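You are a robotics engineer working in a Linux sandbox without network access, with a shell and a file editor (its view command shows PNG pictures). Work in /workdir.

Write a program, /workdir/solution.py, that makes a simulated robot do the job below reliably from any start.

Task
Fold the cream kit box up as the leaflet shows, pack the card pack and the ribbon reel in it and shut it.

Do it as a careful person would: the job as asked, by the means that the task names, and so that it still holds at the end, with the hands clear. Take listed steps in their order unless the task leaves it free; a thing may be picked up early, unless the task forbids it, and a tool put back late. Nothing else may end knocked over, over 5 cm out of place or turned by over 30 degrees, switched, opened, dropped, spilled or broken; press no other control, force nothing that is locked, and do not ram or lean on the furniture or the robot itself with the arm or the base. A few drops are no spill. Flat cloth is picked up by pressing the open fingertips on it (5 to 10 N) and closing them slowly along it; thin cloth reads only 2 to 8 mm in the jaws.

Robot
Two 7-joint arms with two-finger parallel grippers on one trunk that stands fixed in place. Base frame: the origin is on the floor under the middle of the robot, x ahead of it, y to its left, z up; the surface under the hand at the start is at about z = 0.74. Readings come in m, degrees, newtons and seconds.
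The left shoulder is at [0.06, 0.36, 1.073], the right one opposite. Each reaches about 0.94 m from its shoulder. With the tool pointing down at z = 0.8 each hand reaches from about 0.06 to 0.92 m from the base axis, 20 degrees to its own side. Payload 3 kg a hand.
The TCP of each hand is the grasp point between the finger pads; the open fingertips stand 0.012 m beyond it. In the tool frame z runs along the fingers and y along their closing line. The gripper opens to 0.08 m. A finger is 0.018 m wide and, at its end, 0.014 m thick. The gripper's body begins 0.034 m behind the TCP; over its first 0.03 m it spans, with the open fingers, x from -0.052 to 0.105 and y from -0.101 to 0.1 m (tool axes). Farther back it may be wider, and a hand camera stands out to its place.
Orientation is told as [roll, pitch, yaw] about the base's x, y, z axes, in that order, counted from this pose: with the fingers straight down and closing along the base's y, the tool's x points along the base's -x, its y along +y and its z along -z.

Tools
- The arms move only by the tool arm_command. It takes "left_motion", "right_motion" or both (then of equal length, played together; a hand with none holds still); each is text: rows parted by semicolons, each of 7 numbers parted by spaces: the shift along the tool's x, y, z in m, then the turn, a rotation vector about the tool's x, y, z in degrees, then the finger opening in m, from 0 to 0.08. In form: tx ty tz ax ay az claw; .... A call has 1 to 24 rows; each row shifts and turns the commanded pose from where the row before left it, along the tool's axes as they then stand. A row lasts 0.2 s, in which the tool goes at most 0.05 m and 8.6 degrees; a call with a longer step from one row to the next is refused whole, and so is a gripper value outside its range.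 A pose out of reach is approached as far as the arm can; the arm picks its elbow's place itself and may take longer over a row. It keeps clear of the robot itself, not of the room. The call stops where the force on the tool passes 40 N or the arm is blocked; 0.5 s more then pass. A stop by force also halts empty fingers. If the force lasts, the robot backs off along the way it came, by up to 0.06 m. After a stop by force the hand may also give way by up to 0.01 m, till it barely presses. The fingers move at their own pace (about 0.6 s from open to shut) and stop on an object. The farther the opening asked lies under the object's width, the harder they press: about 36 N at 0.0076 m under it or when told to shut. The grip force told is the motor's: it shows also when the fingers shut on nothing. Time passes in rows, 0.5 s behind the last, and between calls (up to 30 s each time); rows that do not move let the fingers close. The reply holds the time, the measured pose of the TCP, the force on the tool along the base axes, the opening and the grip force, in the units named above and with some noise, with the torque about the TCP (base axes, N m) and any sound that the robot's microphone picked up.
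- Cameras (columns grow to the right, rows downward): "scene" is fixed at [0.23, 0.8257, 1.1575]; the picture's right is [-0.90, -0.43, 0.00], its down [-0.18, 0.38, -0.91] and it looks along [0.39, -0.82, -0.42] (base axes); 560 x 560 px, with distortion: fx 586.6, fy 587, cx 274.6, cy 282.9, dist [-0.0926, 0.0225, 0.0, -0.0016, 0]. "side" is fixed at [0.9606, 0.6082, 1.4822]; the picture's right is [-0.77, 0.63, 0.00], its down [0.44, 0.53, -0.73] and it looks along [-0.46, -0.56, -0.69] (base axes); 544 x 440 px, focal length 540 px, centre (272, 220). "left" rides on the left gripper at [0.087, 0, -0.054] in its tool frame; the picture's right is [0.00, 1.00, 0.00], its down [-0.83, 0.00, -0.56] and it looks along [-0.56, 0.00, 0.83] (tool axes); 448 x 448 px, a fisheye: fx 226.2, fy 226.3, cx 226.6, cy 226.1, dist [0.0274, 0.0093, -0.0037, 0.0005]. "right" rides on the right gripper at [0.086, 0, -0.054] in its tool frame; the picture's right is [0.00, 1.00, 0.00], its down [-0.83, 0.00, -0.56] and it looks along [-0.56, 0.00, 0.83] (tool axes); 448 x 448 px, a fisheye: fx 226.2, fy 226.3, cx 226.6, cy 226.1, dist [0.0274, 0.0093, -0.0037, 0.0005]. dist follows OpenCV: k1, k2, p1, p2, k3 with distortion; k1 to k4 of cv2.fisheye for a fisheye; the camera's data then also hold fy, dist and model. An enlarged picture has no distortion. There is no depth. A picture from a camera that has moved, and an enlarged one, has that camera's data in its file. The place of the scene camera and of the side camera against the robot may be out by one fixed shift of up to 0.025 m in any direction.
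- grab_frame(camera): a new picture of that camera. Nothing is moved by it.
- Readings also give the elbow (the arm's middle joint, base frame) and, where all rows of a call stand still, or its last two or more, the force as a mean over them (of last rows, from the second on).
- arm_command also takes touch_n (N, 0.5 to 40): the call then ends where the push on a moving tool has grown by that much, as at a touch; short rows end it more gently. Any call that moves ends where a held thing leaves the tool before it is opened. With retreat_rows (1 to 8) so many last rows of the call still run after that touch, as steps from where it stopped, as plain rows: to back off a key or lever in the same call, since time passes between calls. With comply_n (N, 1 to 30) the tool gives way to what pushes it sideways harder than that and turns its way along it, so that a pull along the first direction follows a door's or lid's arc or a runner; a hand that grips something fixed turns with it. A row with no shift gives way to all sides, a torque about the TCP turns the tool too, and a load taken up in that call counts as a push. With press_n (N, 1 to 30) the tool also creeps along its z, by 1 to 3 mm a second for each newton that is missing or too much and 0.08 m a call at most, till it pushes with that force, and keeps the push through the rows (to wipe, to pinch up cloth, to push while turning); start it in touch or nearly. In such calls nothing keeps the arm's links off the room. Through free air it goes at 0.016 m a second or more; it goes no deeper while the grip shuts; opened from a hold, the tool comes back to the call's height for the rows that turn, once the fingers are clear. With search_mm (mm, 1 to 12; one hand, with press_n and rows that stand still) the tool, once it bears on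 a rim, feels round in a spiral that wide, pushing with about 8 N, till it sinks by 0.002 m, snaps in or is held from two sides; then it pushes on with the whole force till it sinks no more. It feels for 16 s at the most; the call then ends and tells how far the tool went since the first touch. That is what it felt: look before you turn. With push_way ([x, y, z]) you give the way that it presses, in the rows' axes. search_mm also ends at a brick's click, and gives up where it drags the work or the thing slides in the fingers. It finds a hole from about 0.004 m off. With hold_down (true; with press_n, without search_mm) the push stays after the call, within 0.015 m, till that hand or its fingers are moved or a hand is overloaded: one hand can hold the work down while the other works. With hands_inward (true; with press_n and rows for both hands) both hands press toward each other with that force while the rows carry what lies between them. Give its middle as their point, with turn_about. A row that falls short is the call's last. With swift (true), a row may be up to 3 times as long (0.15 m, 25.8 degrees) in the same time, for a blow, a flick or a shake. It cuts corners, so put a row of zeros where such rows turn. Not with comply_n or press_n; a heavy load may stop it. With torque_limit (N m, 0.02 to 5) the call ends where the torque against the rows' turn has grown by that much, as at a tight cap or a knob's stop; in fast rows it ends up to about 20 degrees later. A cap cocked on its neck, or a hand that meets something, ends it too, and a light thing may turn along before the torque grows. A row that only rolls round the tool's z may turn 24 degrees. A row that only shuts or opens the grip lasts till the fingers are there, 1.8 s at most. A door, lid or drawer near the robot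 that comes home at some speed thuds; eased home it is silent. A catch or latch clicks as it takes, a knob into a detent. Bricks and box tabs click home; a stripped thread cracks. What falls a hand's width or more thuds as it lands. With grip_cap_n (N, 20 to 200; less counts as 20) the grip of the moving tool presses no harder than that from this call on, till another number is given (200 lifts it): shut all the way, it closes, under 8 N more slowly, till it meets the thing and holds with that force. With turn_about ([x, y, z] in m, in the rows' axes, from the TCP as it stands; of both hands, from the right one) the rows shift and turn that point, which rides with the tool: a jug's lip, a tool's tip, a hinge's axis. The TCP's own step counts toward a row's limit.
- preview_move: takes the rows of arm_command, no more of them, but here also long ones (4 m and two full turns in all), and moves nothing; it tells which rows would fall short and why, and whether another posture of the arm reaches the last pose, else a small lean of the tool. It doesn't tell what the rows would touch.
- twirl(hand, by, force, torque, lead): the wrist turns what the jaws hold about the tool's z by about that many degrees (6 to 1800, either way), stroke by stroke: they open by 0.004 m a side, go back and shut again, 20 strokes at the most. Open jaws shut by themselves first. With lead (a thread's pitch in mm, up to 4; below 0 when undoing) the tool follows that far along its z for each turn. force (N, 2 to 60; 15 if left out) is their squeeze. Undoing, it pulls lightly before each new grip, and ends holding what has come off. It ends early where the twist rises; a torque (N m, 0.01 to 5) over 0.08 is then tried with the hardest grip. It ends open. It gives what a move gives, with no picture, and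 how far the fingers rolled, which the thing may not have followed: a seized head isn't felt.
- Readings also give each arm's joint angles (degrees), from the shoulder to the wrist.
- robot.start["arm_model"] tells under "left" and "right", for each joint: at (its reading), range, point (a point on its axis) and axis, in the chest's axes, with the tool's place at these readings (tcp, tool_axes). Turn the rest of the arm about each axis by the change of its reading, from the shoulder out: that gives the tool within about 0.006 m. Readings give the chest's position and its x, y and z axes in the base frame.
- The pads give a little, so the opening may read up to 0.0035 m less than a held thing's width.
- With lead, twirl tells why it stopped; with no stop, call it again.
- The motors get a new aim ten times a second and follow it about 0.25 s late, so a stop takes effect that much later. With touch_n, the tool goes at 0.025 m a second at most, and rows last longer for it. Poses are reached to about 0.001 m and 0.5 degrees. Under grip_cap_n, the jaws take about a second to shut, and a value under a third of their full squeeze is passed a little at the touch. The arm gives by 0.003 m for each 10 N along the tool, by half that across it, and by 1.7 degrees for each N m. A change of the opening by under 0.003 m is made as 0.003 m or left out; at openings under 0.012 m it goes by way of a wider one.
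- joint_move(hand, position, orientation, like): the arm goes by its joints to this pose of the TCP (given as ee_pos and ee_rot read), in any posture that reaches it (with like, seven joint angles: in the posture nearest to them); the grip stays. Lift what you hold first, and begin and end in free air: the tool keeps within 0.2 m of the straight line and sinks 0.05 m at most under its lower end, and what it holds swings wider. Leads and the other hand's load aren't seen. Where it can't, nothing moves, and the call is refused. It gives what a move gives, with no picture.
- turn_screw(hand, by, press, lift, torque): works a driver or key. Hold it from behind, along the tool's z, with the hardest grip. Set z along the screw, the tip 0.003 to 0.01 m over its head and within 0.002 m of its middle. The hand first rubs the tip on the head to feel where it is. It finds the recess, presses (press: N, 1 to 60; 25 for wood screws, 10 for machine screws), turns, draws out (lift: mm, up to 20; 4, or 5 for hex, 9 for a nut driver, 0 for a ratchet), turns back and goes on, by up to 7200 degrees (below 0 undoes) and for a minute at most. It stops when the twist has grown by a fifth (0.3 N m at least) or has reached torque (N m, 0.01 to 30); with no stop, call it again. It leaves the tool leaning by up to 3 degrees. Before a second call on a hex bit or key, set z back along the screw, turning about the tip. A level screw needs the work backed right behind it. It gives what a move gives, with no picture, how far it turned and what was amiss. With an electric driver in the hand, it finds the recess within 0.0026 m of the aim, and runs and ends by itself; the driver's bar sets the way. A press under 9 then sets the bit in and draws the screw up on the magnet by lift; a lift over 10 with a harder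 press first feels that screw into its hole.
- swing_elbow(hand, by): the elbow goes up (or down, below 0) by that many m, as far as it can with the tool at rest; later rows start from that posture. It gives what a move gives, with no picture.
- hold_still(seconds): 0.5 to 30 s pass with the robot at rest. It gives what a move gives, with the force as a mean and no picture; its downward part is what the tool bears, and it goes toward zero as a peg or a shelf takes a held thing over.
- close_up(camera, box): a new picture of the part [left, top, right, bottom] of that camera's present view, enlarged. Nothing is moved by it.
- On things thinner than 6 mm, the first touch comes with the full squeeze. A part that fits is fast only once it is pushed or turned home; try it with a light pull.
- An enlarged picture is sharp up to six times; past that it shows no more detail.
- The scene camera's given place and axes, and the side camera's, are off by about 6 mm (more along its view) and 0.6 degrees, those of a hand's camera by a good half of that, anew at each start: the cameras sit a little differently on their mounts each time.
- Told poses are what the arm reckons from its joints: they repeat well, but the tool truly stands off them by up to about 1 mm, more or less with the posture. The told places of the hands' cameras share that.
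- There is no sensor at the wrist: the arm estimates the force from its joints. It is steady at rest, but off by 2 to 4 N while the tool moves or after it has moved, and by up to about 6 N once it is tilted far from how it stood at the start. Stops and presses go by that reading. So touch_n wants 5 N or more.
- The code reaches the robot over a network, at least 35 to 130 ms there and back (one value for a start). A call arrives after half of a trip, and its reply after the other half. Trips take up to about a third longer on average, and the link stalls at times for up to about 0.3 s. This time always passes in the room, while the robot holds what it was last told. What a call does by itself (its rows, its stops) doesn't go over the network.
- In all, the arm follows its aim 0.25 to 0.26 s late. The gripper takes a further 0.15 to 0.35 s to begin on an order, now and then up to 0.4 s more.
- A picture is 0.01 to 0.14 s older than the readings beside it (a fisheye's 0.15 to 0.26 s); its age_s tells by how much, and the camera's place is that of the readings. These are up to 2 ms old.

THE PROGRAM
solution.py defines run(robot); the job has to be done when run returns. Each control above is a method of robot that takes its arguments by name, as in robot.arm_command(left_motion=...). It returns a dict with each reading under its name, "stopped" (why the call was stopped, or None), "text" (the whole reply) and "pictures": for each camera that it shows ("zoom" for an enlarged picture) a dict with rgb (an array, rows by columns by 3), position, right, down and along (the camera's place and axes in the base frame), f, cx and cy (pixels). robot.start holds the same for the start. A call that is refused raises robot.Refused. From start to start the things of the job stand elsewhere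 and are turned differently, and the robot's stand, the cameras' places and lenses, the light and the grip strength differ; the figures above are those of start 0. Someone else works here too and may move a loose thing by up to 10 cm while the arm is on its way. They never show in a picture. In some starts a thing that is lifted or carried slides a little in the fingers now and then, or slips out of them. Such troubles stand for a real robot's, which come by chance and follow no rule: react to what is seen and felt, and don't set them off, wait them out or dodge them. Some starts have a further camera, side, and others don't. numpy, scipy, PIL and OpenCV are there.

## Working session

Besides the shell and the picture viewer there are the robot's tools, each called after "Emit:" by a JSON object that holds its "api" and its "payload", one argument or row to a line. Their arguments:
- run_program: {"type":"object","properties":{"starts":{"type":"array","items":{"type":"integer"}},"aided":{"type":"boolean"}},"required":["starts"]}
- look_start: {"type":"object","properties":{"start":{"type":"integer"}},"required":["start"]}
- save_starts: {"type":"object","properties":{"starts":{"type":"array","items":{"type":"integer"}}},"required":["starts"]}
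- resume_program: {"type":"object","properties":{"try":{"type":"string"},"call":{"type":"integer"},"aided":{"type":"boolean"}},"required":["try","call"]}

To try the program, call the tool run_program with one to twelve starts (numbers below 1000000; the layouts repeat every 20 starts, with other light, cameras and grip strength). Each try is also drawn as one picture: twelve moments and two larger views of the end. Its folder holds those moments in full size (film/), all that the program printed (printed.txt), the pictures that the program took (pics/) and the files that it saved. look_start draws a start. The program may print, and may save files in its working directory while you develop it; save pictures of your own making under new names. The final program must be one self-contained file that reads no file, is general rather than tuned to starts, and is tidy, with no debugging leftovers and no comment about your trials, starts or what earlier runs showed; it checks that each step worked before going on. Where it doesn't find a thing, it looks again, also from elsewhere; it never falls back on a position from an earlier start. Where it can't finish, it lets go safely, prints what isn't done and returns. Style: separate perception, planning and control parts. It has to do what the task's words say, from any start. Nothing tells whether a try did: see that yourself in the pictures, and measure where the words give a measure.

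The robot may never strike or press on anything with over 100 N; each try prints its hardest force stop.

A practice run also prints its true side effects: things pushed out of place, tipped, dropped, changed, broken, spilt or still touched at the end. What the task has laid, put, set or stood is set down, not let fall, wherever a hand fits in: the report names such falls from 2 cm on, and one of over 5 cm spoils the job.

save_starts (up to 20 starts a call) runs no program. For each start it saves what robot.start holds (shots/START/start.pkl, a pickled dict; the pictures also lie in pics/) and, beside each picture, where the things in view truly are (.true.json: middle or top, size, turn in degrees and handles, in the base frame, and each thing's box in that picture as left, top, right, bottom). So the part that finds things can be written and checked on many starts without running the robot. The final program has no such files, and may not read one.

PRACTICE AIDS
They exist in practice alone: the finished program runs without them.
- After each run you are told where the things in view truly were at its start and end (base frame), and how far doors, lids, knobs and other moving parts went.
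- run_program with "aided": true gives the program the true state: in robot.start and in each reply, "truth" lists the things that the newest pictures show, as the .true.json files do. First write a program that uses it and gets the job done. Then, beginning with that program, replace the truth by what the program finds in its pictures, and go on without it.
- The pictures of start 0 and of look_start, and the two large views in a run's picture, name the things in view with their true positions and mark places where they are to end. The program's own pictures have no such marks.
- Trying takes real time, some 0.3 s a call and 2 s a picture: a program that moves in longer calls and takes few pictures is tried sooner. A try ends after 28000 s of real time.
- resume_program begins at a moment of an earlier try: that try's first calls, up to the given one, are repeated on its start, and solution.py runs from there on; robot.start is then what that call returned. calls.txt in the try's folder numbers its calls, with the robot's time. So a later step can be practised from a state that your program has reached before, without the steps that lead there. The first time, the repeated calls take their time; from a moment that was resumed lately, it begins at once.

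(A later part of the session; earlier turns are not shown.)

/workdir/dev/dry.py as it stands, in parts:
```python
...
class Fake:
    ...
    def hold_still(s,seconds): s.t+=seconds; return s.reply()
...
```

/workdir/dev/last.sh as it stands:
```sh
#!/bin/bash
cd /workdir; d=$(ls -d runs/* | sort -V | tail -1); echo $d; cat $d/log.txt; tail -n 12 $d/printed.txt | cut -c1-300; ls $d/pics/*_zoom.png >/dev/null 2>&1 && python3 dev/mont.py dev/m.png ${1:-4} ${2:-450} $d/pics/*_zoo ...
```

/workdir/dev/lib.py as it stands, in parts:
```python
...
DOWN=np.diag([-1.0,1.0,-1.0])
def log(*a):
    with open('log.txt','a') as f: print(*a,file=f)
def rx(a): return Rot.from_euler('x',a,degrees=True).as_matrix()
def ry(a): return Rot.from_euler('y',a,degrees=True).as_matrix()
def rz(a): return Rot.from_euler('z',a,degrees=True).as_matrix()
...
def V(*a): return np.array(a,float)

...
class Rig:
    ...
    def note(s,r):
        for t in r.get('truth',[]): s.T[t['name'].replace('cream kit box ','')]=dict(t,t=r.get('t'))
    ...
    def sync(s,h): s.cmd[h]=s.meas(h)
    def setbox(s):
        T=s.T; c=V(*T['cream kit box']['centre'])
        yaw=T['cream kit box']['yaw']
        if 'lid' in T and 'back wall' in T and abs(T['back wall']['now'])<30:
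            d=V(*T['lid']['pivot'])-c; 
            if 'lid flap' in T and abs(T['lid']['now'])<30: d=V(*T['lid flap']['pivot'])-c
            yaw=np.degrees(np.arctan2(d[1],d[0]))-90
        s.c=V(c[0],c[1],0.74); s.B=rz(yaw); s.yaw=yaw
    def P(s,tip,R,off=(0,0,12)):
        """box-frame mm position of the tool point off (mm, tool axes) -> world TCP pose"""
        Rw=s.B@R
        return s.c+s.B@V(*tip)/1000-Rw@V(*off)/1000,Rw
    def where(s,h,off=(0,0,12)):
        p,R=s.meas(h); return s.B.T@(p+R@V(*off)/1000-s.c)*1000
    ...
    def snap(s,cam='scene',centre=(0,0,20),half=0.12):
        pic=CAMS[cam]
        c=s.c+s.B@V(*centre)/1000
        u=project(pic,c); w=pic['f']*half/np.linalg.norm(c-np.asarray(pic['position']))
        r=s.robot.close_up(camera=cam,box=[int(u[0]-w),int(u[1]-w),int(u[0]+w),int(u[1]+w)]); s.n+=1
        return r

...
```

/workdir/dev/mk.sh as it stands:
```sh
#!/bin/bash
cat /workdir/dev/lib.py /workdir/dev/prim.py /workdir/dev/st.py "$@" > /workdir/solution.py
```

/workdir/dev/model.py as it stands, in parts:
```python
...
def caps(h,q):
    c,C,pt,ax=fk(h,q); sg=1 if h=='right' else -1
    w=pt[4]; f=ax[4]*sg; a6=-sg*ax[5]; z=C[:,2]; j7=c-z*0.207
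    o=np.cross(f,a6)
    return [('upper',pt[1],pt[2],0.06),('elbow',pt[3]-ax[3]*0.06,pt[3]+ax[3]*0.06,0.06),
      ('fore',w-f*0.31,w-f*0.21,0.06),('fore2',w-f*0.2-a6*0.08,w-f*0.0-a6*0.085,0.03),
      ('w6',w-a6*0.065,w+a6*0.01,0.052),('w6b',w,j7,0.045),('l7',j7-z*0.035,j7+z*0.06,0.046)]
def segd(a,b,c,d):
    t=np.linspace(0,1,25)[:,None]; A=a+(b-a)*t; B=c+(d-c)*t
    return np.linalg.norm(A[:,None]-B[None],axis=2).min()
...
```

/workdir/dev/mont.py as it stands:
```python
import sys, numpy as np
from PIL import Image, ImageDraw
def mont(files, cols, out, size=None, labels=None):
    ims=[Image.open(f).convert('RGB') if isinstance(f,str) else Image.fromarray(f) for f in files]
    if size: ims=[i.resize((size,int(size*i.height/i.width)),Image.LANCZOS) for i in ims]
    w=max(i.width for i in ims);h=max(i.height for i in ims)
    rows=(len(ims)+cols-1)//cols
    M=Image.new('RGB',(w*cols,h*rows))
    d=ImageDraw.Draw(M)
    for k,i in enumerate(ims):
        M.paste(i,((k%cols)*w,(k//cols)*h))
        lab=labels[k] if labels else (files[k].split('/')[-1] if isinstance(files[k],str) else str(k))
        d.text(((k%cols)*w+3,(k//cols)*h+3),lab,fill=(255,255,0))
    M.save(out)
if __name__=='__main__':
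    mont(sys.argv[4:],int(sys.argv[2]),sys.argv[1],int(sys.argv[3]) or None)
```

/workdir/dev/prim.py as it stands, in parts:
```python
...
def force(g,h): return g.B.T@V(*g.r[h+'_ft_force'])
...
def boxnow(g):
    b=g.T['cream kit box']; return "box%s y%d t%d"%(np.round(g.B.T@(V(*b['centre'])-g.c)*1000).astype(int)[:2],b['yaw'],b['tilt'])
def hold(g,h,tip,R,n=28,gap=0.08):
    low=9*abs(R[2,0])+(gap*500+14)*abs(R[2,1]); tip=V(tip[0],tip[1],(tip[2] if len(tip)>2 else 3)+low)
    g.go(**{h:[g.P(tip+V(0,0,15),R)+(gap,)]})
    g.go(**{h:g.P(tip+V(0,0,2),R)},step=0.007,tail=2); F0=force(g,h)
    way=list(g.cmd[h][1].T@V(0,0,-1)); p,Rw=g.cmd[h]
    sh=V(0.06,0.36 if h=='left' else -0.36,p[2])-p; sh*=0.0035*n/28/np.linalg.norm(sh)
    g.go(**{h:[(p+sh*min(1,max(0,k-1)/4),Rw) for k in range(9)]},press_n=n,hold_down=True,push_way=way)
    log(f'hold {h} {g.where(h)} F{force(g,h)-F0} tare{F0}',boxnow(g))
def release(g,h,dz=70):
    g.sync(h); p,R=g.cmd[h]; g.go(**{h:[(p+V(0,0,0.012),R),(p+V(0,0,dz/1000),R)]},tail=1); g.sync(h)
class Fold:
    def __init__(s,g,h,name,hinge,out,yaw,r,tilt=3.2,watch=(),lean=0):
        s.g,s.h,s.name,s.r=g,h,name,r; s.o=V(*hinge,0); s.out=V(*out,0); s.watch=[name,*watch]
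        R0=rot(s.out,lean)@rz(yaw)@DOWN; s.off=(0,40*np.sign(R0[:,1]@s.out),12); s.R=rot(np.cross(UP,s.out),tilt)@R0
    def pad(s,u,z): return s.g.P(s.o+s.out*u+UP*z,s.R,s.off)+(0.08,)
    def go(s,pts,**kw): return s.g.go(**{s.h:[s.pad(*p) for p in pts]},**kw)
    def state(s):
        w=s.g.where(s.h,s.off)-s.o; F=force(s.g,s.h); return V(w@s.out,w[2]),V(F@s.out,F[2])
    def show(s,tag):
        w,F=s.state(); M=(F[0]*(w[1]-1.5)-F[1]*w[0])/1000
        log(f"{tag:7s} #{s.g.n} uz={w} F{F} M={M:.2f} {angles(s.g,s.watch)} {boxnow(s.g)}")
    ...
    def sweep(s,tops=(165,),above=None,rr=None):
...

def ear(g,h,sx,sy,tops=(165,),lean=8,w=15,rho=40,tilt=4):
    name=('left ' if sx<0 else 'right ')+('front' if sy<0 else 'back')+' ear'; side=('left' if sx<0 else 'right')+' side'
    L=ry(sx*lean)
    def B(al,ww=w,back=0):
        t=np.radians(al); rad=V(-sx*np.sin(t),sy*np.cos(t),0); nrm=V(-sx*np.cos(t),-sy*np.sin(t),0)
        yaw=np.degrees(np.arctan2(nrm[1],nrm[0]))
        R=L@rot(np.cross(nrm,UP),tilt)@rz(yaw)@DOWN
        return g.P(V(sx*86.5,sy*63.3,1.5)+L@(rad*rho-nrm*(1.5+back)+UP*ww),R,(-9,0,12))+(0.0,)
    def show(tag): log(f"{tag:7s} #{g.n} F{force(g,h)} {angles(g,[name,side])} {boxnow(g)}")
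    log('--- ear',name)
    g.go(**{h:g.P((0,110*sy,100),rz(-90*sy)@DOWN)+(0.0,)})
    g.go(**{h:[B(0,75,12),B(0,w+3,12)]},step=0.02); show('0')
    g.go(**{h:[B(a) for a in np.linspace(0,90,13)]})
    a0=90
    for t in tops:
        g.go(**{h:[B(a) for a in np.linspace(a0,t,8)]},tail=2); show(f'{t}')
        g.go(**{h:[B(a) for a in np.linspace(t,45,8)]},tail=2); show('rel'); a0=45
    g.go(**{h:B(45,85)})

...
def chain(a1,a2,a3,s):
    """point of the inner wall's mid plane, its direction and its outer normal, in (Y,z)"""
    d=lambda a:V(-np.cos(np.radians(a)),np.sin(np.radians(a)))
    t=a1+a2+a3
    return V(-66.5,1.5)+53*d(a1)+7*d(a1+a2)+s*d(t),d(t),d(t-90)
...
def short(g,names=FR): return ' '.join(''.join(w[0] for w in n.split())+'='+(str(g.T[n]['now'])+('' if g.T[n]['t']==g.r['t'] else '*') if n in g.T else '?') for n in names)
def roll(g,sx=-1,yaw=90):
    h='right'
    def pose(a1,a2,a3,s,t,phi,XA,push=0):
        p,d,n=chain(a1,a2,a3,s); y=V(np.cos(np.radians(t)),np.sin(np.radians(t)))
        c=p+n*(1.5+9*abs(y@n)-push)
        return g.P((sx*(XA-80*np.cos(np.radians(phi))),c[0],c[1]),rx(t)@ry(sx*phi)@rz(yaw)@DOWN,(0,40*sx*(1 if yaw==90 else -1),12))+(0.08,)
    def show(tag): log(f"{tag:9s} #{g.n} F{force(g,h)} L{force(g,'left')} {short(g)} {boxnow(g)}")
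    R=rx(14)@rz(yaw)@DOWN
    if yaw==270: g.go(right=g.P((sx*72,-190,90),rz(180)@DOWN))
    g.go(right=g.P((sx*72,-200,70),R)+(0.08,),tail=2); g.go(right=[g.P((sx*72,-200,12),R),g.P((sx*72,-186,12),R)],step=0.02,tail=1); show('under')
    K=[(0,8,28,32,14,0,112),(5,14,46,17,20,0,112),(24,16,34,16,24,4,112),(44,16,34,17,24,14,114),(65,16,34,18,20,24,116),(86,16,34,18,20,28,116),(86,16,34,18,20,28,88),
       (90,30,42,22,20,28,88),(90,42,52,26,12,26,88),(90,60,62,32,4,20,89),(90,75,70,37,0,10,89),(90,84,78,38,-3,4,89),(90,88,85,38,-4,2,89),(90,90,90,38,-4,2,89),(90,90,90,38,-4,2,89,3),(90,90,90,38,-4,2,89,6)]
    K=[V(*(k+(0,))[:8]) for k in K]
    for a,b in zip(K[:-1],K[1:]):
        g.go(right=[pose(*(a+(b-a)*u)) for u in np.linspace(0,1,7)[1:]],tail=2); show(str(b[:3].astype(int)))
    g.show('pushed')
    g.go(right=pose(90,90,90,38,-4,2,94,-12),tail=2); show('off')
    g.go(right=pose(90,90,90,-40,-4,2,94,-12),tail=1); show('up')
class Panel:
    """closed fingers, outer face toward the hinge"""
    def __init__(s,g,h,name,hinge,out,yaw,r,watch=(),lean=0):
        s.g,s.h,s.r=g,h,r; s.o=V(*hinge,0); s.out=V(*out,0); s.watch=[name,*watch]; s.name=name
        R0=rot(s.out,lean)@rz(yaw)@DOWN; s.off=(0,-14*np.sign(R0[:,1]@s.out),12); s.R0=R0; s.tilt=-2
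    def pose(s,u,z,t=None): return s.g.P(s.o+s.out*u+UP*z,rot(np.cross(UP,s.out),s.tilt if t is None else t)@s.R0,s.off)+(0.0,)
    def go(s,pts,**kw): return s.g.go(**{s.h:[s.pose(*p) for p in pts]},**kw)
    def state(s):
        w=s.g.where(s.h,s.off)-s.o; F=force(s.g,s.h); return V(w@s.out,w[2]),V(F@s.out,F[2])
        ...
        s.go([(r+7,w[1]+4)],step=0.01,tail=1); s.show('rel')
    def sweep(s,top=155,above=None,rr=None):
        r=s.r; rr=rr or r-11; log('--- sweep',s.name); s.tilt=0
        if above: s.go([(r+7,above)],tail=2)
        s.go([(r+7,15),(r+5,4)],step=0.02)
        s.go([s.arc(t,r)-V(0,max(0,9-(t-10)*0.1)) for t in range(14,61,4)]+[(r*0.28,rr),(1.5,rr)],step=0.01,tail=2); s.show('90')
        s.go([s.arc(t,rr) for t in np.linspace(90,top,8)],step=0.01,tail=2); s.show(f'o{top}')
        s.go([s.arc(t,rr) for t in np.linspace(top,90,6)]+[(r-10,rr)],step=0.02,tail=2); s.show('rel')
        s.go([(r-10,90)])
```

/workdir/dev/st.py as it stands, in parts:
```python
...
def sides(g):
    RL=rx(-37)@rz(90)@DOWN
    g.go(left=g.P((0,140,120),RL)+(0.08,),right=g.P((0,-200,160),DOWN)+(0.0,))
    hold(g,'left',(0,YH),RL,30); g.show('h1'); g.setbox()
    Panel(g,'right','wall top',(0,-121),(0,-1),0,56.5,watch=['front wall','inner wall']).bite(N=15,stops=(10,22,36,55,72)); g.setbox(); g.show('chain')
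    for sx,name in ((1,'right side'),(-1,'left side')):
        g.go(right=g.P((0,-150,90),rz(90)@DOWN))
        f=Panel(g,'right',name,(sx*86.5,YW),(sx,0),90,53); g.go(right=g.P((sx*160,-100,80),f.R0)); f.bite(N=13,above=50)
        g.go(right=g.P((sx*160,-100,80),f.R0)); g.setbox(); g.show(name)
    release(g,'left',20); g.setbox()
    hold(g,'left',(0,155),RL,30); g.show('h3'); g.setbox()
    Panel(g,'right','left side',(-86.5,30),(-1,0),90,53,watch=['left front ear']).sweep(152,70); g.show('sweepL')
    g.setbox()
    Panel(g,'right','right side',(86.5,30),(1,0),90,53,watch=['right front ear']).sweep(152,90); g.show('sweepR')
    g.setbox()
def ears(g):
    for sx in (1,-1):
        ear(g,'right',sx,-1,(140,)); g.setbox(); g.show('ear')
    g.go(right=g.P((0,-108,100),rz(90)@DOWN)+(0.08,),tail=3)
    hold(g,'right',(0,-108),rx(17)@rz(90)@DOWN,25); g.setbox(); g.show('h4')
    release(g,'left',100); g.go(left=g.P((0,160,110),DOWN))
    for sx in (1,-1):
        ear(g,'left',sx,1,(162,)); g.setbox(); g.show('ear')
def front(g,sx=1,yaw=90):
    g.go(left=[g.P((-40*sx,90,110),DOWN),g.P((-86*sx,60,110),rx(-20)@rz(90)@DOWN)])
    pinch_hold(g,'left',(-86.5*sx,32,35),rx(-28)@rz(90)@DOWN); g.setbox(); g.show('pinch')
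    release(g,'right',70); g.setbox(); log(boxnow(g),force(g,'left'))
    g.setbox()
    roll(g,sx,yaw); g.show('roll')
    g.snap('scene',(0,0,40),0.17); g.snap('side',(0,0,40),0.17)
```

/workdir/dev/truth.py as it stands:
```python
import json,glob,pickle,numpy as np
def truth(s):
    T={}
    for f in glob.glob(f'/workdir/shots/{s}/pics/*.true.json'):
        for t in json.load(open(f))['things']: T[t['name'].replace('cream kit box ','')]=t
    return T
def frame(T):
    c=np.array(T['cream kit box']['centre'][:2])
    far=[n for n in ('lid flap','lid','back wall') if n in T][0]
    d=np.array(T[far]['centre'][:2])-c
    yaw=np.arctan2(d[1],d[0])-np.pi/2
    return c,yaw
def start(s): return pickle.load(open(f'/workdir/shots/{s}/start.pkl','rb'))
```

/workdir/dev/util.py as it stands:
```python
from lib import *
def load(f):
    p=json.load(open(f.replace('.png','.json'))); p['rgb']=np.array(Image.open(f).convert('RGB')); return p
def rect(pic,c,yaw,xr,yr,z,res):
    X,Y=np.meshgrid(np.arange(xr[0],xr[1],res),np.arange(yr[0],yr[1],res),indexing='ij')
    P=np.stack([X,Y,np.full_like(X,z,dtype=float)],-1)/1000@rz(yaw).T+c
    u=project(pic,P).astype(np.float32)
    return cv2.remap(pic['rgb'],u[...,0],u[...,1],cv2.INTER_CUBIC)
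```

```bash
cd /workdir; python3 - <<'E'
import re
s=open('dev/prim.py').read()
# drop the old Fold class and the old roll
s=s[:s.index('class Fold:')]+s[s.index('def ear('):]
s=s[:s.index('def roll(')]+s[s.index('class Panel:'):]
s=s.replace("def sweep(s,top=155,above=None,rr=None):","def sweep(s,top=155,above=None,rr=None,dwell=10):")
s=s.replace("step=0.01,tail=2); s.show(f'o{top}')\n","step=0.01,tail=2); wait(s.g,dwell); s.show(f'o{top}')\n")
s=s.replace("def ear(g,h,sx,sy,tops=(165,),lean=8,w=15,rho=40,tilt=4):","def ear(g,h,sx,sy,tops=(165,),lean=4,w=15,rho=40,tilt=4,dwell=8):")
s=s.replace("tail=2); show(f'{t}')","tail=2); wait(g,dwell); show(f'{t}')")
s=s.replace("B(0,75,12),B(0,w+3,12)","B(-8,75,12),B(-8,w+3,12)")
s+='''
def wait(g,t):
    if t: g.r=g.robot.hold_still(seconds=t); g.note(g.r); g.n+=1
def nudge(g,h,sx,Y,R,to=88):
    side=('left' if sx<0 else 'right')+' side'
    off=(0,-14*sx*np.sign(R[0,1]),12); P=lambda X,z:g.P((sx*X,Y,z),R,off)+(0.0,)
    g.go(**{h:[P(108,80),P(108,42),P(to,42)]},step=0.02,tail=2); log('nudge',short(g,[side]),force(g,h),boxnow(g))
    g.go(**{h:[P(104,42),P(104,90)]},step=0.02,tail=1); log('nudged',short(g,[side]))
def keys(g,h,K,pose,n=5,**kw):
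    K=[V(*k) for k in K]
    for a,b in zip(K[:-1],K[1:]):
        g.go(**{h:[pose(*(a+(b-a)*u)) for u in np.linspace(0,1,n+1)[1:]]},tail=2,**kw)
        log(f"{str(b[:3].astype(int)):11s}#{g.n} F{force(g,h)} gap{g.r[h+'_finger_gap']*1000:.0f} {short(g)} {boxnow(g)}")
def scoop(g,X=30):
    def pose(a1,a2,a3,s,lean):
        p,d,n=chain(a1,a2,a3,s); c=p+n*1.5
        return g.P((X,c[0],max(c[1],11)),rx(lean)@DOWN,(0,-40,12))+(0.08,)
    R=rx(38)@DOWN; Q=lambda Y,z:g.P((X,Y,z),R,(0,-40,12))+(0.08,)
    g.go(right=Q(-195,70),tail=3); g.go(right=[Q(-195,13),Q(-165,11)],step=0.02,tail=1); log('under',short(g))
    keys(g,'right',[(0,0,15,38,38),(0,8,30,18,38),(14,12,32,17,38),(35,12,32,17,38),(62,12,32,18,34),(86,14,32,20,25)],pose)
    wait(g,6); log('waited',short(g))
    K=[V(86,14,32,20,25),V(35,10,22,20,25)]
    keys(g,'right',K,pose)
    g.go(right=g.P((X,-150,130),rx(25)@DOWN,(0,-40,12)),tail=1); log('scooped',g.n,short(g))
def tuck(g,X=30):
    def pose(a1,a2,a3,s,lean,gap):
        p,d,n=chain(a1,a2,a3,s); c=p+n*1.5; t=a1+a2+a3+lean
        y=gap/2+14*np.clip((185-t)/10,0,1)
        return g.P((X,c[0],c[1]),rx(lean)@DOWN,(0,y,12))+(gap/1000,)
    g.go(right=g.P((X,-175,125),rx(30)@DOWN)+(0.0,),tail=3)
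    g.go(right=pose(30,5,15,36,30,0),tail=1)
    keys(g,'right',[(30,5,15,36,30,0),(60,20,28,35,30,0),(86,25,35,36,25,0),(89,35,50,38,12,0),(89,40,62,38,6,0),(89,40,62,38,6,36),(89,50,76,38,3,32),(89,58,92,38,0,22),(89,65,105,40,0,12),(90,75,105,41,0,6)],pose)
    g.go(right=g.cmd['right']+(0.0,),tail=5); log('squeezed',g.n,g.r['right_finger_gap'],force(g,'right'),short(g))
'''
open('dev/prim.py','w').write(s)
s=open('dev/st.py').read()
s=s.replace('sweep(152,','sweep(144,').replace("ear(g,'right',sx,-1,(140,))","ear(g,'right',sx,-1,(136,))").replace("ear(g,'left',sx,1,(162,)); g.setbox(); g.show('ear')","ear(g,'left',sx,1,(140,)); g.setbox(); g.show('ear')\n        if sx>0: g.go(left=g.P((90,50,100),rz(-90)@DOWN)); nudge(g,'left',1,40,rz(-90)@DOWN); g.go(left=g.P((0,110,100),rz(-90)@DOWN))")
s=s[:s.index("    g.setbox()\n    roll(")]+"    g.setbox(); g.show('ready')\n"
open('dev/st.py','w').write(s)
E
cat > dev/e11.py <<'E'
def run(robot):
    g=Rig(robot); g.setbox()
    sides(g); ears(g); front(g)
    scoop(g); g.setbox(); g.show('scoop'); tuck(g); g.show('tuck')
    g.snap('scene',(0,0,40),0.17); g.snap('side',(0,0,40),0.17)
E
dev/mk.sh dev/e11.py; python3 dev/dry.py 16
```

```text
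h1           t=8 hands(100, 'cam', 'bar') arms(131, 'w6', 'bar') lim(26, 'r', 4) err0
chain        t=23 hands(41, 'cam', 'bar') arms(96, 'w6', 'bar') lim(41, 'r', 4) err0
right side   t=42 hands(12, 'cam', 'bar') arms(26, 'w6', 'w6') lim(39, 'r', 2) err0
left side    t=59 hands(10, 'cam', 'bar') arms(60, 'w6', 'l7') lim(22, 'r', 4) err0
h3           t=64 hands(68, 'stalk', 'bar') arms(125, 'w6', 'pilot') lim(41, 'l', 4) err0
sweepL       t=88 hands(32, 'cam', 'block') arms(63, 'cam', 'l7') lim(26, 'r', 4) err0
sweepR       t=112 hands(33, 'cam', 'block') arms(66, 'cam', 'l7') lim(32, 'r', 2) err0
ear          t=136 hands(63, 'stalk', 'bar') arms(128, 'cam', 'l7') lim(39, 'r', 2) err0
ear          t=159 hands(63, 'stalk', 'bar') arms(127, 'cam', 'l7') lim(25, 'r', 4) err0
h4           t=166 hands(145, 'stalk', 'f1') arms(205, 'cam', 'l7') lim(35, 'r', 4) err0
ear          t=196 hands(26, 'bar', 'block') arms(68, 'bar', 'l7') lim(35, 'l', 4) err0
ear          t=225 hands(26, 'bar', 'block') arms(68, 'bar', 'l7') lim(21, 'l', 4) err0
pinch        t=236 hands(55, 'cam', 'block') arms(98, 'bar', 'l7') lim(28, 'l', 4) err0
ready        t=237 hands(53, 'cam', 'block') arms(117, 'cam', 'l7') lim(44, 'r', 4) err0
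scoop        t=261 hands(8, 'cam', 'cam') arms(32, 'w6', 'w6') lim(44, 'r', 4) err0
tuck         t=282 hands(-4, 'bar', 'bar') arms(-7, 'w6', 'w6') lim(44, 'r', 4) err0
```

```bash
cd /workdir; sed -i 's/def scoop(g,X=30)/def scoop(g,X=52)/; s/def tuck(g,X=30)/def tuck(g,X=52)/' dev/prim.py; sed -i 's/(-86.5\*sx,32,35),rx(-28)/(-86.5*sx,35,36),rx(-31)/' dev/st.py; dev/mk.sh dev/e11.py; python3 dev/dry.py 16 | tail -4
```

```text
pinch        t=236 hands(61, 'cam', 'block') arms(98, 'bar', 'l7') lim(28, 'l', 4) err0
ready        t=237 hands(59, 'cam', 'block') arms(123, 'cam', 'l7') lim(44, 'r', 4) err0
scoop        t=261 hands(23, 'cam', 'cam') arms(44, 'w6', 'w6') lim(45, 'r', 4) err0
tuck         t=282 hands(15, 'cam', 'cam') arms(5, 'w6', 'w6') lim(48, 'r', 4) err0
```

```bash
cd /workdir; python3 - <<'E'
s=open('dev/prim.py').read()
s=s.replace("return g.P((X,c[0],c[1]),rx(lean)@DOWN,(0,y,12))+(gap/1000,)","return g.P((X,c[0],c[1]),rx(lean)@ry(8)@DOWN,(-9,y,12))+(gap/1000,)").replace("def tuck(g,X=52)","def tuck(g,X=60)")
open('dev/prim.py','w').write(s)
E
dev/mk.sh dev/e11.py; python3 dev/dry.py 16 | tail -2
```

```text
scoop        t=261 hands(23, 'cam', 'cam') arms(44, 'w6', 'w6') lim(45, 'r', 4) err0
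tuck         t=282 hands(25, 'bar', 'bar') arms(20, 'w6', 'w6') lim(50, 'r', 4) err0
```

Emit:
{"api": "run_program", "payload": {
  "starts": [16],
  "aided": true
}}

```text
start 16: the program ran to its end; ended at 297 s after 122 calls; force stops 1, the hardest at 43 N; side effects: kitbox inner is still touched; kitbox left side is still touched; picture: runs/032_start16/film.png
truly, at the start (base frame, m): cream kit box middle [0.537, 0.017, 0.741], turned 4.0 degrees; card pack middle [0.539, -0.259, 0.756], turned -85.0 degrees; cream kit box inside top [0.536, 0.019, 0.743], turned 4.0 degrees; ribbon reel middle [0.669, -0.255, 0.756], turned -88.0 degrees; cream kit box right back ear middle [0.643, 0.117, 0.741], turned to 0.0 degrees (shut 90.0, open 0.0); cream kit box right lid wing middle [0.625, 0.208, 0.741], turned to 0.0 degrees (shut 90.0, open 0.0); cream kit box right side middle [0.649, 0.025, 0.741], turned to -0.0 degrees (shut 90.0, open 0.0); cream kit box back wall middle [0.53, 0.11, 0.741], turned to -0.0 degrees (shut 90.0, open 0.0); cream kit box lid middle [0.524, 0.198, 0.741], turned to -0.0 degrees (shut 90.0, open 0.0); leaflet middle [0.888, -0.013, 0.873], turned -93.0 degrees; cream kit box right front ear middle [0.656, -0.067, 0.741], turned to -0.0 degrees (shut 90.0, open 0.0); cream kit box lid flap middle [0.519, 0.281, 0.741], turned to 0.0 degrees (shut 90.0, open 0.0); goods board middle [0.609, -0.257, 0.744], turned -88.0 degrees; cream kit box left back ear middle [0.417, 0.102, 0.741], turned to 0.0 degrees (shut 90.0, open 0.0); cream kit box front wall middle [0.543, -0.076, 0.741], turned to -0.0 degrees (shut 90.0, open 0.0); cream kit box left lid wing middle [0.423, 0.194, 0.741], turned to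 0.0 degrees (shut 90.0, open 0.0)
truly, at the end (base frame, m): cream kit box middle [0.541, 0.009, 0.742], turned -1.0 degrees; card pack middle [0.539, -0.259, 0.756], turned -85.0 degrees; cream kit box inside top [0.541, 0.011, 0.743], turned -1.0 degrees; ribbon reel middle [0.669, -0.255, 0.756], turned -88.0 degrees; cream kit box left back ear middle [0.482, 0.078, 0.771], turned to 80.8 degrees (shut 90.0, open 0.0); cream kit box left side middle [0.452, 0.01, 0.769], turned to 85.0 degrees (shut 90.0, open 0.0); cream kit box right front ear middle [0.6, -0.055, 0.771], turned to 89.3 degrees (shut 90.0, open 0.0); cream kit box right side middle [0.63, 0.008, 0.768], turned to 83.6 degrees (shut 90.0, open 0.0); cream kit box inner wall middle [0.54, -0.036, 0.784], turned to 110.4 degrees (shut 90.0, open 0.0); cream kit box wall top middle [0.54, -0.057, 0.798], turned to 20.8 degrees (shut 90.0, open 0.0); cream kit box front wall middle [0.54, -0.058, 0.768], turned to 89.1 degrees (shut 90.0, open 0.0); cream kit box right back ear middle [0.603, 0.075, 0.771], turned to 81.7 degrees (shut 90.0, open 0.0); cream kit box left front ear middle [0.48, -0.053, 0.771], turned to 89.5 degrees (shut 90.0, open 0.0); cream kit box back wall middle [0.542, 0.102, 0.742], turned to -0.0 degrees (shut 90.0, open 0.0); cream kit box left lid wing middle [0.442, 0.195, 0.742], turned to 0.3 degrees (shut 90.0, open 0.0); cream kit box lid middle [0.544, 0.19, 0.742], turned to -0.0 degrees (shut 90.0, open 0.0)
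truly, parts that move: cream kit box right back ear turns from 90 (shut) to 0 (open) degrees: 0 at the start, -6.7 to 138.8 on the way, 81.7 at the end; cream kit box right lid wing turns from 90 (shut) to 0 (open) degrees: 0 at the start, 0 to 0.3 on the way, 0.3 at the end; cream kit box right side turns from 90 (shut) to 0 (open) degrees: -0 at the start, -0 to 139.2 on the way, 83.6 at the end; cream kit box back wall turns from 90 (shut) to 0 (open) degrees: -0 at the start, -0.1 to 0.5 on the way, -0 at the end; cream kit box lid turns from 90 (shut) to 0 (open) degrees: -0 at the start, -0.2 to 0.1 on the way, -0 at the end; cream kit box right front ear turns from 90 (shut) to 0 (open) degrees: -0 at the start, -6.6 to 135.3 on the way, 89.3 at the end; cream kit box lid flap turns from 90 (shut) to 0 (open) degrees: 0 at the start, 0 to 0.1 on the way, 0.1 at the end; cream kit box left back ear turns from 90 (shut) to 0 (open) degrees: 0 at the start, -11.2 to 136.9 on the way, 80.8 at the end
```

```bash
cd /workdir; dev/last.sh | cut -c1-150 | tail -n +30
```

```text
h3         #43 t=72 L [  0.2 154.5   7.9] e[0. 0. 0.] F[ 0.5 -1.  30.9] box[0 0 2] y4 t0
--- sweep left side
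90     #46 uz=[ 1.  41.7] F[1.9 2.2] ls=89.9 lfe=-0.0 box[0 0] y4 t0
o144   #48 uz=[-32.2  27.3] F[6.  4.2] ls=141.6 lfe=-11.0 box[0 0] y4 t0
rel    #49 uz=[42.4 40.6] F[-0.1  0.5] ls=84.0 lfe=-0.7 box[0 0] y4 t0
sweepL     #50 t=96 R [-142.4   29.5   88.1] e[ 1.1 -0.5 -1.9] F[-0.5 -0.5  1.2] box[0 0 2] y4 t0
--- sweep right side
90     #53 uz=[ 2.9 41.9] F[2.6 0. ] rs=87.4 rfe=-0.0 box[0 0] y4 t0
o144   #55 uz=[-31.4  28.5] F[2.6 6.3] rs=139.2 rfe=-6.6 box[0 0] y4 t0
rel    #56 uz=[43.5 41. ] F[-1.3  0.5] rs=82.5 rfe=-0.9 box[0 0] y4 t0
sweepR     #57 t=122 R [144.4  29.4  88.1] e[ 0.9 -0.5 -1.9] F[ 0.4 -0.8 -1. ] box[0 0 2] y4 t0
--- ear right front ear
0       #59 F[-1.2 -2.2  1.5] right front ear=-0.9 right side=82.5 box[0 0] y4 t0
136     #62 F[-1.  -2.2  0.4] right front ear=135.3 right side=78.6 box[0 0] y4 t0
rel     #63 F[-1.2 -0.1  0.1] right front ear=79.8 right side=78.4 box[0 0] y4 t0
ear        #64 t=146 R [ 71.7 -99.1  85.4] e[ 0.1 -0.1 -1.7] F[ 0.9 -1.1 -1.3] box[0 0 2] y4 t0
--- ear left front ear
0       #66 F[ 0.8 -1.5 -0.4] left front ear=-0.7 left side=84.0 box[0 0] y4 t0
136     #69 F[-0.8 -0.9 -0.1] left front ear=133.4 left side=80.4 box[0 0] y4 t0
rel     #70 F[-0.4 -0.8  0.8] left front ear=78.5 left side=79.2 box[0 0] y4 t0
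ear        #71 t=171 R [-71.3 -98.7  84.4] e[ 0.3  0.3 -2.7] F[ 1.3 -1.1  2. ] box[0 0 2] y4 t0
hold right [   0.7 -108.7    4.9] F[ 4.2  0.9 22.3] tare[-0.  -0.1  1.2] box[0 0] y4 t0
h4         #75 t=178 R [   0.7 -108.7    4.9] e[0. 0. 0.] F[ 4.2  0.8 23.5] box[0 0 2] y4 t0
--- ear right back ear
0       #79 F[-1.   1.6 -0.9] right back ear=-0.8 right side=78.4 box[-1  0] y4 t0
140     #82 F[-1.1  2.7 -0.8] right back ear=138.7 right side=77.8 box[-1  0] y4 t0
rel     #83 F[-2.1  0.5 -0.8] right back ear=82.0 right side=77.7 box[-1  0] y4 t0
ear        #84 t=209 L [72.4 99.6 86.6] e[ 0.2  0.3 -0.5] F[-1.   0.6 -1. ] box[0 0 2] y4 t0
nudge rs=88.5 [-2.2  1.2 -0.8] box[0 0] y4 t0
nudged rs=83.1
--- ear left back ear
0       #90 F[-1.8  0.8 -1.3] left back ear=-0.6 left side=79.2 box[0 0] y4 t0
140     #93 F[ 1.1  1.8 -0.2] left back ear=136.9 left side=81.4 box[0 0] y4 t0
rel     #94 F[-1.7  0.5 -0.8] left back ear=81.0 left side=80.5 box[0 0] y4 t0
ear        #95 t=240 L [-70.3  99.4  85.1] e[ 1.2  0.4 -2. ] F[-1.3  1.3 -0.6] box[0 0 2] y4 t0
around box[0 0] y4 t0 fw=-0.2 wt=4.9 iw=26.2 ls=80.5 rs=83.1 lfe=78.4 rfe=79.7
pinched 0.0026 [-1.3 -1.   0.7] box[1 0] y4 t0
hold left [-86.5  34.6  36.1] F[ 1.  -3.5 23.8] tare[-1.7  1.9 -1. ] box[1 0] y4 t0 left side=89.6 right side=83.1
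pinch      #100 t=252 L [-87.3  35.   36.1] e[0. 0. 0.] F[-0.7 -1.6 22.8] box[0 0 1] y4 t0
box[0 0] y4 t0 [-0.8 -2.  24.2]
ready      #101 t=254 R [  -2.3 -109.5   64. ] e[0. 0. 0.] F[ 0.9  0.7 -1.8] box[0 0 1] y4 t0
under fw=-0.1 wt=4.9 iw=26.1 ls=89.7 rs=83.1 lfe=78.4 rfe=79.6
[ 0  8 30] #104 F[ 1.1  0.  -0.7] gap80 fw=3.6 wt=7.3 iw=29.3 ls=89.7 rs=83.1 lfe=78.4 rfe=79.6 box[0 0] y4 t0
[14 12 32] #105 F[ 0.6 -1.5 -2.4] gap80 fw=11.8 wt=9.7 iw=33.4 ls=90.0 rs=83.1 lfe=78.8 rfe=79.6 box[0 1] y4 t1
[35 12 32] #106 F[-0.2 -3.1 -2. ] gap80 fw=29.9 wt=12.5 iw=39.7 ls=89.1 rs=83.1 lfe=83.6 rfe=79.6 box[1 2] y5 t0
[62 12 32] #107 F[ 1.2 -3.3 -1.7] gap80 fw=55.4 wt=12.5 iw=40.5 ls=89.2 rs=81.2 lfe=87.0 rfe=81.6 box[2 2] y5 t0
[86 14 32] #108 F[-2.9 -1.2  0.6] gap80 fw=80.6 wt=11.9 iw=40.0 ls=89.2 rs=79.6 lfe=88.9 rfe=87.4 box[2 3] y5 t0
waited fw=80.2 wt=11.9 iw=40.0 ls=89.2 rs=79.6 lfe=88.9 rfe=87.3
[35 10 22] #110 F[-0.4  1.3  1.6] gap80 fw=43.7 wt=6.5 iw=27.3 ls=89.2 rs=79.6 lfe=85.9 rfe=79.8 box[1 3] y5 t0
scooped 111 fw=43.5 wt=6.5 iw=27.3 ls=89.4 rs=79.6 lfe=86.1 rfe=79.8
scoop      #111 t=279 R [  50.5 -116.7  146.9] e[0.3 0.3 0. ] F[-0.6  1.1 -1.5] box[0 0 1] y5 t0
[60 20 28] #114 F[ 0.9 -0.3  0.4] gap0 fw=62.4 wt=8.6 iw=33.5 ls=89.4 rs=78.5 lfe=87.7 rfe=82.1 box[ 0 -1] y5 t0
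[86 25 35] #115 F[-0.9 -0.8  1.7] gap0 fw=88.2 wt=11.9 iw=42.0 ls=89.4 rs=77.7 lfe=89.5 rfe=89.1 box[ 0 -1] y5 t0
[89 35 50] #116 F[-0.4 -6.   4.4] gap0 fw=90.6 wt=19.6 iw=58.8 ls=89.3 rs=77.9 lfe=91.3 rfe=93.2 box[1 1] y6 t0
[89 40 62] #117 F[-2.1 -3.4  9.1] gap0 fw=90.6 wt=17.5 iw=76.5 ls=89.4 rs=78.8 lfe=90.2 rfe=92.4 box[1 1] y6 t0
[89 40 62] #118 F[-5.6 10.8 13.3] gap34 fw=87.6 wt=16.6 iw=86.5 ls=86.5 rs=79.8 lfe=89.3 rfe=88.9 box[  0 -10] y0 t0
[89 50 76] #119 F[-9.9 11.8 25.2] gap30 fw=89.1 wt=19.2 iw=106.1 ls=86.5 rs=82.5 lfe=89.5 rfe=89.3 box[  0 -10] y0 t0
ABORT stopped in row 5 (right hand): the force on the tool passed its limit at 43 N (the readings are from after the stop) (forearm on the other arm);
abort      #120 t=296 L [-83.   29.7  36.1] e[ 5.3 -2.8 -0.1] F[ 8.1 -7.8  1.8] R [ 52.8 -46.2  50.6] e[ 1.7  5.6 22.9] F[-8.7 11.   6.2] box[  3 -13 
```

```bash
cd /workdir; grep ABORT runs/032*/log.txt | cut -c150-400; grep -n "def caps" -A22 dev/model.py; ls runs/032*/ runs/032*/pics | head -30
```

```text
; the commanded pose is now the measured one [4.8, 29.3, 34.3, 134.6, 88.5, 8.3, 36.9] [0.7, 46.9, 35.0, 99.6, -28.8, 51.0, 45.8]
22:def caps(h,q):
23-    c,C,pt,ax=fk(h,q); sg=1 if h=='right' else -1
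24-    w=pt[4]; f=ax[4]*sg; a6=-sg*ax[5]; z=C[:,2]; j7=c-z*0.207
25-    o=np.cross(f,a6)
26-    return [('upper',pt[1],pt[2],0.06),('elbow',pt[3]-ax[3]*0.06,pt[3]+ax[3]*0.06,0.06),
27-      ('fore',w-f*0.31,w-f*0.21,0.06),('fore2',w-f*0.2-a6*0.08,w-f*0.0-a6*0.085,0.03),
28-      ('w6',w-a6*0.065,w+a6*0.01,0.052),('w6b',w,j7,0.045),('l7',j7-z*0.035,j7+z*0.06,0.046)]
29-def segd(a,b,c,d):
30-    t=np.linspace(0,1,25)[:,None]; A=a+(b-a)*t; B=c+(d-c)*t
31-    return np.linalg.norm(A[:,None]-B[None],axis=2).min()
32-def armdist(ql,qr):
33-    return sorted((round(1000*(segd(a[1],a[2],b[1],b[2])-a[3]-b[3])),a[0],b[0]) for a in caps('left',ql) for b in caps('right',qr))[:2]
34-def boxc(x,y,z): return np.array([[a,b,c] for a in x for b in y for c in z],float)
35-CAMR=np.array([[-0.83,0,-0.56],[0,1,0],[-0.56,0,0.83]])
36-def hand_parts(gap):
37-    g=gap*500
38-    P={'bar':np.vstack([boxc((-20,20),(-95,95),(-34,)),boxc((-28,28),(-101,101),(-45,-90))]),
39-       'block':boxc((-52,-32),(-20,20),(-84,-44)),
40-       'cam':boxc((-13,13),(-13,13),(-26,0))@CAMR+V(87,0,-54),
41-       'pilot':boxc((-40,40),(0,95),(-135,-100))}
42-    for s in (1,-1):
43-        P['f%d'%s]=np.vstack([boxc((-9,9),(s*g,s*(g+14)),(12,-6)),boxc((-10,10),(s*(g+12),s*(g+26)),(-34,))])
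44-    return P
runs/032_start16/:
calls.txt
film
film.png
log.txt
pics
printed.txt
solution.py

runs/032_start16/pics:
000_left.json
000_left.png
000_right.json
000_right.png
000_scene.json
000_scene.png
000_side.json
000_side.png
152_zoom.json
152_zoom.png
153_zoom.json
153_zoom.png
```

View /workdir/dev/m.png

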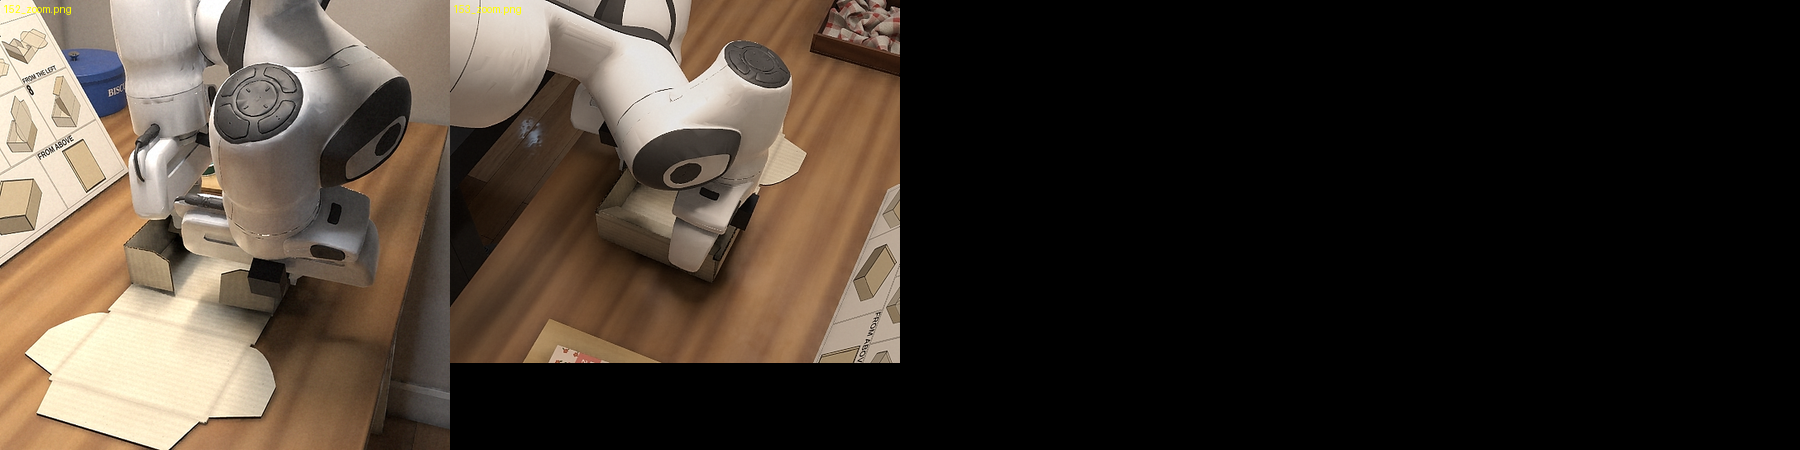

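```bash
cd /workdir; python3 - <<'E'
import sys; sys.path.insert(0,'dev')
from clear import *
ql=np.array([4.8, 29.3, 34.3, 134.6, 88.5, 8.3, 36.9]); qr=np.array([0.7, 46.9, 35.0, 99.6, -28.8, 51.0, 45.8])
print(sorted((round(1000*(segd(a[1],a[2],b[1],b[2])-a[3]-b[3])),a[0],b[0]) for a in caps('left',ql) for b in caps('right',qr))[:5])
np.set_printoptions(precision=3,suppress=True)
for h,q in (('left',ql),('right',qr)):
    for c in caps(h,q): print(h,c[0],c[1],c[2],c[3])
    print(np.array(AM[h]['range']).T)
E
Q=1 python3 dev/dry.py 16 | tail -2 | cut -c1-250
```

```text
[(26, 'w6', 'w6'), (29, 'w6', 'fore2'), (31, 'fore2', 'w6'), (34, 'fore2', 'fore2'), (93, 'w6b', 'w6')]
left upper [0.06  0.36  1.073] [0.214 0.347 1.349] 0.06
left elbow [0.236 0.249 1.332] [0.303 0.343 1.299] 0.06
left fore [0.347 0.227 1.276] [0.36  0.185 1.186] 0.06
left fore2 [0.426 0.142 1.205] [0.457 0.057 1.027] 0.03
left w6 [0.441 0.067 1.02 ] [0.381 0.103 0.994] 0.052
left w6b [0.389 0.098 0.997] [0.441 0.16  0.963] 0.045
left l7 [0.439 0.178 0.992] [0.444 0.129 0.912] 0.046
[[-164.  -99. -164.    6. -164.  -33. -209.]
 [ 164.   99.  164.  174.  164.  179.  119.]]
right upper [ 0.06  -0.36   1.073] [ 0.291 -0.357  1.289] 0.06
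right elbow [ 0.36  -0.358  1.214] [ 0.312 -0.26   1.265] 0.06
right fore [ 0.435 -0.258  1.235] [ 0.477 -0.201  1.164] 0.06
right fore2 [ 0.422 -0.143  1.165] [ 0.503 -0.025  1.024] 0.03
right w6 [ 0.518 -0.038  1.023] [ 0.573 -0.088  1.016] 0.052
right w6b [ 0.566 -0.081  1.017] [ 0.624 -0.016  1.008] 0.045
right l7 [ 0.628 -0.015  1.042] [ 0.615 -0.017  0.948] 0.046
[[-164.  -99. -164.    6. -164.  -33. -209.]
 [ 164.   99.  164.  174.  164.  179.  119.]]
scoop        t=261 hands(23, 'cam', 'cam') arms(44, 'w6', 'w6') lim(45, 'r', 4) err0 [  1.  30.  38. 136.  85.   7.  43.] [-23.  28.  46. 123.   8.  30.   7.]
tuck         t=282 hands(25, 'bar', 'bar') arms(20, 'w6', 'w6') lim(50, 'r', 4) err0 [  1.  30.  38. 136.  85.   7.  43.] [ 12.  44.  19. 103. -15.  43.  35.]
```

```bash
cd /workdir; python3 - <<'E'
s=open('dev/prim.py').read()
s=s[:s.index('def tuck(')]
s+='''
def tuck(g,X=0,gap=34):
    def pose(a1,a2,a3,s,lean):
        p,d,n=chain(a1,a2,a3,s); c=p+n*1.5
        return g.P((X,c[0],c[1]),rx(lean)@DOWN,(0,gap/2+14,12))+(gap/1000,)
    def jaw(z,w): return g.P((X,-70,z),DOWN,(0,-w/2,12))+(w/1000,)
    def show(tag): log(f"{tag:9s}#{g.n} F{force(g,'right')} z{g.where('right')[2]:.1f} gap{g.r['right_finger_gap']*1000:.1f} {g.r['right_gripper_force']} {short(g)} {boxnow(g)}", g.r['text'].split('sound')[-1][:60] if 'sound' in g.r['text'] else '')
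    g.go(right=g.P((X,-185,125),rx(30)@DOWN)+(gap/1000,),tail=3)
    g.go(right=pose(30,5,15,36,30),tail=1)
    keys(g,'right',[(30,5,15,36,30),(60,10,34,35,30),(87,12,42,37,22),(89,18,62,41,8)],pose)
    for z in (60,50,40,30,19):
        g.go(right=jaw(z,gap),step=0.006,tail=2); show(f'z{z}')
    for w in (26,18,12):
        g.go(right=[jaw(19,w)],step=0.002,tail=4); show(f'w{w}')
    g.go(right=[jaw(19,9)[:2]+(0.0,)],tail=5); show('shut')
    for z in (15,12,9,6):
        g.go(right=[jaw(z,9)[:2]],step=0.002,tail=2); show(f'z{z}')
        if force(g,'right')[2]>25: break
    wait(g,5); show('wait')
    g.go(right=[jaw(z,9)[:2]+(0.03,)],tail=4); show('open')
    g.go(right=[jaw(80,9)[:2]],tail=2); show('up')
def to_lid(g):
    g.sync('left'); g.go(left=g.cmd['left']+(0.04,),tail=4); release(g,'left',70); log('unpinched',short(g),boxnow(g))
    RL=rx(-30)@rz(90)@DOWN
    g.go(left=g.P((0,145,100),RL)+(0.08,),tail=2); hold(g,'left',(0,145),RL,30); g.setbox()
'''
open('dev/prim.py','w').write(s)
E
cat > dev/e12.py <<'E'
def run(robot):
    g=Rig(robot); g.setbox(); g.n=111
    to_lid(g); tuck(g); g.show('tuck')
    g.go(right=g.P((0,-200,150),DOWN))
    g.snap('scene',(0,0,40),0.14); g.snap('side',(0,0,40),0.14)
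E
dev/mk.sh dev/e12.py
```

```text
(no output)
```

Emit:
{"api": "resume_program", "payload": {
  "try": "032_start16",
  "call": 111,
  "aided": true
}}

```text
start 16: the program ran to its end; ended at 302 s after 16 calls; force stops 1, the hardest at 48 N; side effects: kitbox inner is still touched; kitbox lid is still touched; picture: runs/033_start16/film.png
truly, at the start (base frame, m): cream kit box middle [0.537, 0.017, 0.741], turned 4.0 degrees; card pack middle [0.539, -0.259, 0.756], turned -85.0 degrees; cream kit box inside top [0.536, 0.019, 0.743], turned 4.0 degrees; ribbon reel middle [0.669, -0.255, 0.756], turned -88.0 degrees; cream kit box right back ear middle [0.643, 0.117, 0.741], turned to 0.0 degrees (shut 90.0, open 0.0); cream kit box right lid wing middle [0.625, 0.208, 0.741], turned to 0.0 degrees (shut 90.0, open 0.0); cream kit box right side middle [0.649, 0.025, 0.741], turned to -0.0 degrees (shut 90.0, open 0.0); cream kit box back wall middle [0.53, 0.11, 0.741], turned to -0.0 degrees (shut 90.0, open 0.0); cream kit box lid middle [0.524, 0.198, 0.741], turned to -0.0 degrees (shut 90.0, open 0.0); leaflet middle [0.888, -0.013, 0.873], turned -93.0 degrees; cream kit box right front ear middle [0.656, -0.067, 0.741], turned to -0.0 degrees (shut 90.0, open 0.0); cream kit box lid flap middle [0.519, 0.281, 0.741], turned to 0.0 degrees (shut 90.0, open 0.0); goods board middle [0.609, -0.257, 0.744], turned -88.0 degrees; cream kit box left back ear middle [0.417, 0.102, 0.741], turned to 0.0 degrees (shut 90.0, open 0.0); cream kit box front wall middle [0.543, -0.076, 0.741], turned to -0.0 degrees (shut 90.0, open 0.0); cream kit box left lid wing middle [0.423, 0.194, 0.741], turned to 0.0 degrees (shut 90.0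, open 0.0)
truly, at the end (base frame, m): cream kit box middle [0.538, 0.025, 0.741], turned 5.0 degrees; card pack middle [0.539, -0.259, 0.756], turned -85.0 degrees; cream kit box inside top [0.538, 0.027, 0.743], turned 5.0 degrees; ribbon reel middle [0.669, -0.255, 0.756], turned -88.0 degrees; cream kit box wall top middle [0.544, -0.038, 0.798], turned to 22.2 degrees (shut 90.0, open 0.0); cream kit box inner wall middle [0.541, -0.011, 0.8], turned to 67.9 degrees (shut 90.0, open 0.0); cream kit box lid middle [0.523, 0.206, 0.741], turned to 0.0 degrees (shut 90.0, open 0.0); cream kit box front wall middle [0.544, -0.041, 0.768], turned to 91.7 degrees (shut 90.0, open 0.0); cream kit box back wall middle [0.531, 0.118, 0.741], turned to -0.0 degrees (shut 90.0, open 0.0); cream kit box left front ear middle [0.482, -0.038, 0.772], turned to 99.9 degrees (shut 90.0, open 0.0); cream kit box right front ear middle [0.606, -0.029, 0.773], turned to 97.9 degrees (shut 90.0, open 0.0); cream kit box right back ear middle [0.595, 0.097, 0.773], turned to 81.9 degrees (shut 90.0, open 0.0); cream kit box left back ear middle [0.471, 0.087, 0.772], turned to 80.9 degrees (shut 90.0, open 0.0); cream kit box right lid wing middle [0.624, 0.217, 0.742], turned to 0.3 degrees (shut 90.0, open 0.0); cream kit box left lid wing middle [0.422, 0.2, 0.742], turned to 0.4 degrees (shut 90.0, open 0.0); cream kit box left side middle [0.448, 0.017, 0.768], turned to 81.1 degrees (shut 90.0, open 0.0)
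truly, parts that move: cream kit box right back ear turns from 90 (shut) to 0 (open) degrees: 0 at the start, -6.7 to 138.8 on the way, 81.9 at the end; cream kit box right lid wing turns from 90 (shut) to 0 (open) degrees: 0 at the start, 0 to 0.3 on the way, 0.3 at the end; cream kit box right side turns from 90 (shut) to 0 (open) degrees: -0 at the start, -0 to 139.2 on the way, 79.6 at the end; cream kit box back wall turns from 90 (shut) to 0 (open) degrees: -0 at the start, -0.1 to 0.5 on the way, -0 at the end; cream kit box lid turns from 90 (shut) to 0 (open) degrees: -0 at the start, -0.2 to 0.1 on the way, 0 at the end; cream kit box right front ear turns from 90 (shut) to 0 (open) degrees: -0 at the start, -6.6 to 135.3 on the way, 97.9 at the end; cream kit box lid flap turns from 90 (shut) to 0 (open) degrees: 0 at the start, 0 to 0.1 on the way, 0.1 at the end; cream kit box left back ear turns from 90 (shut) to 0 (open) degrees: 0 at the start, -11.2 to 136.9 on the way, 80.9 at the end
```

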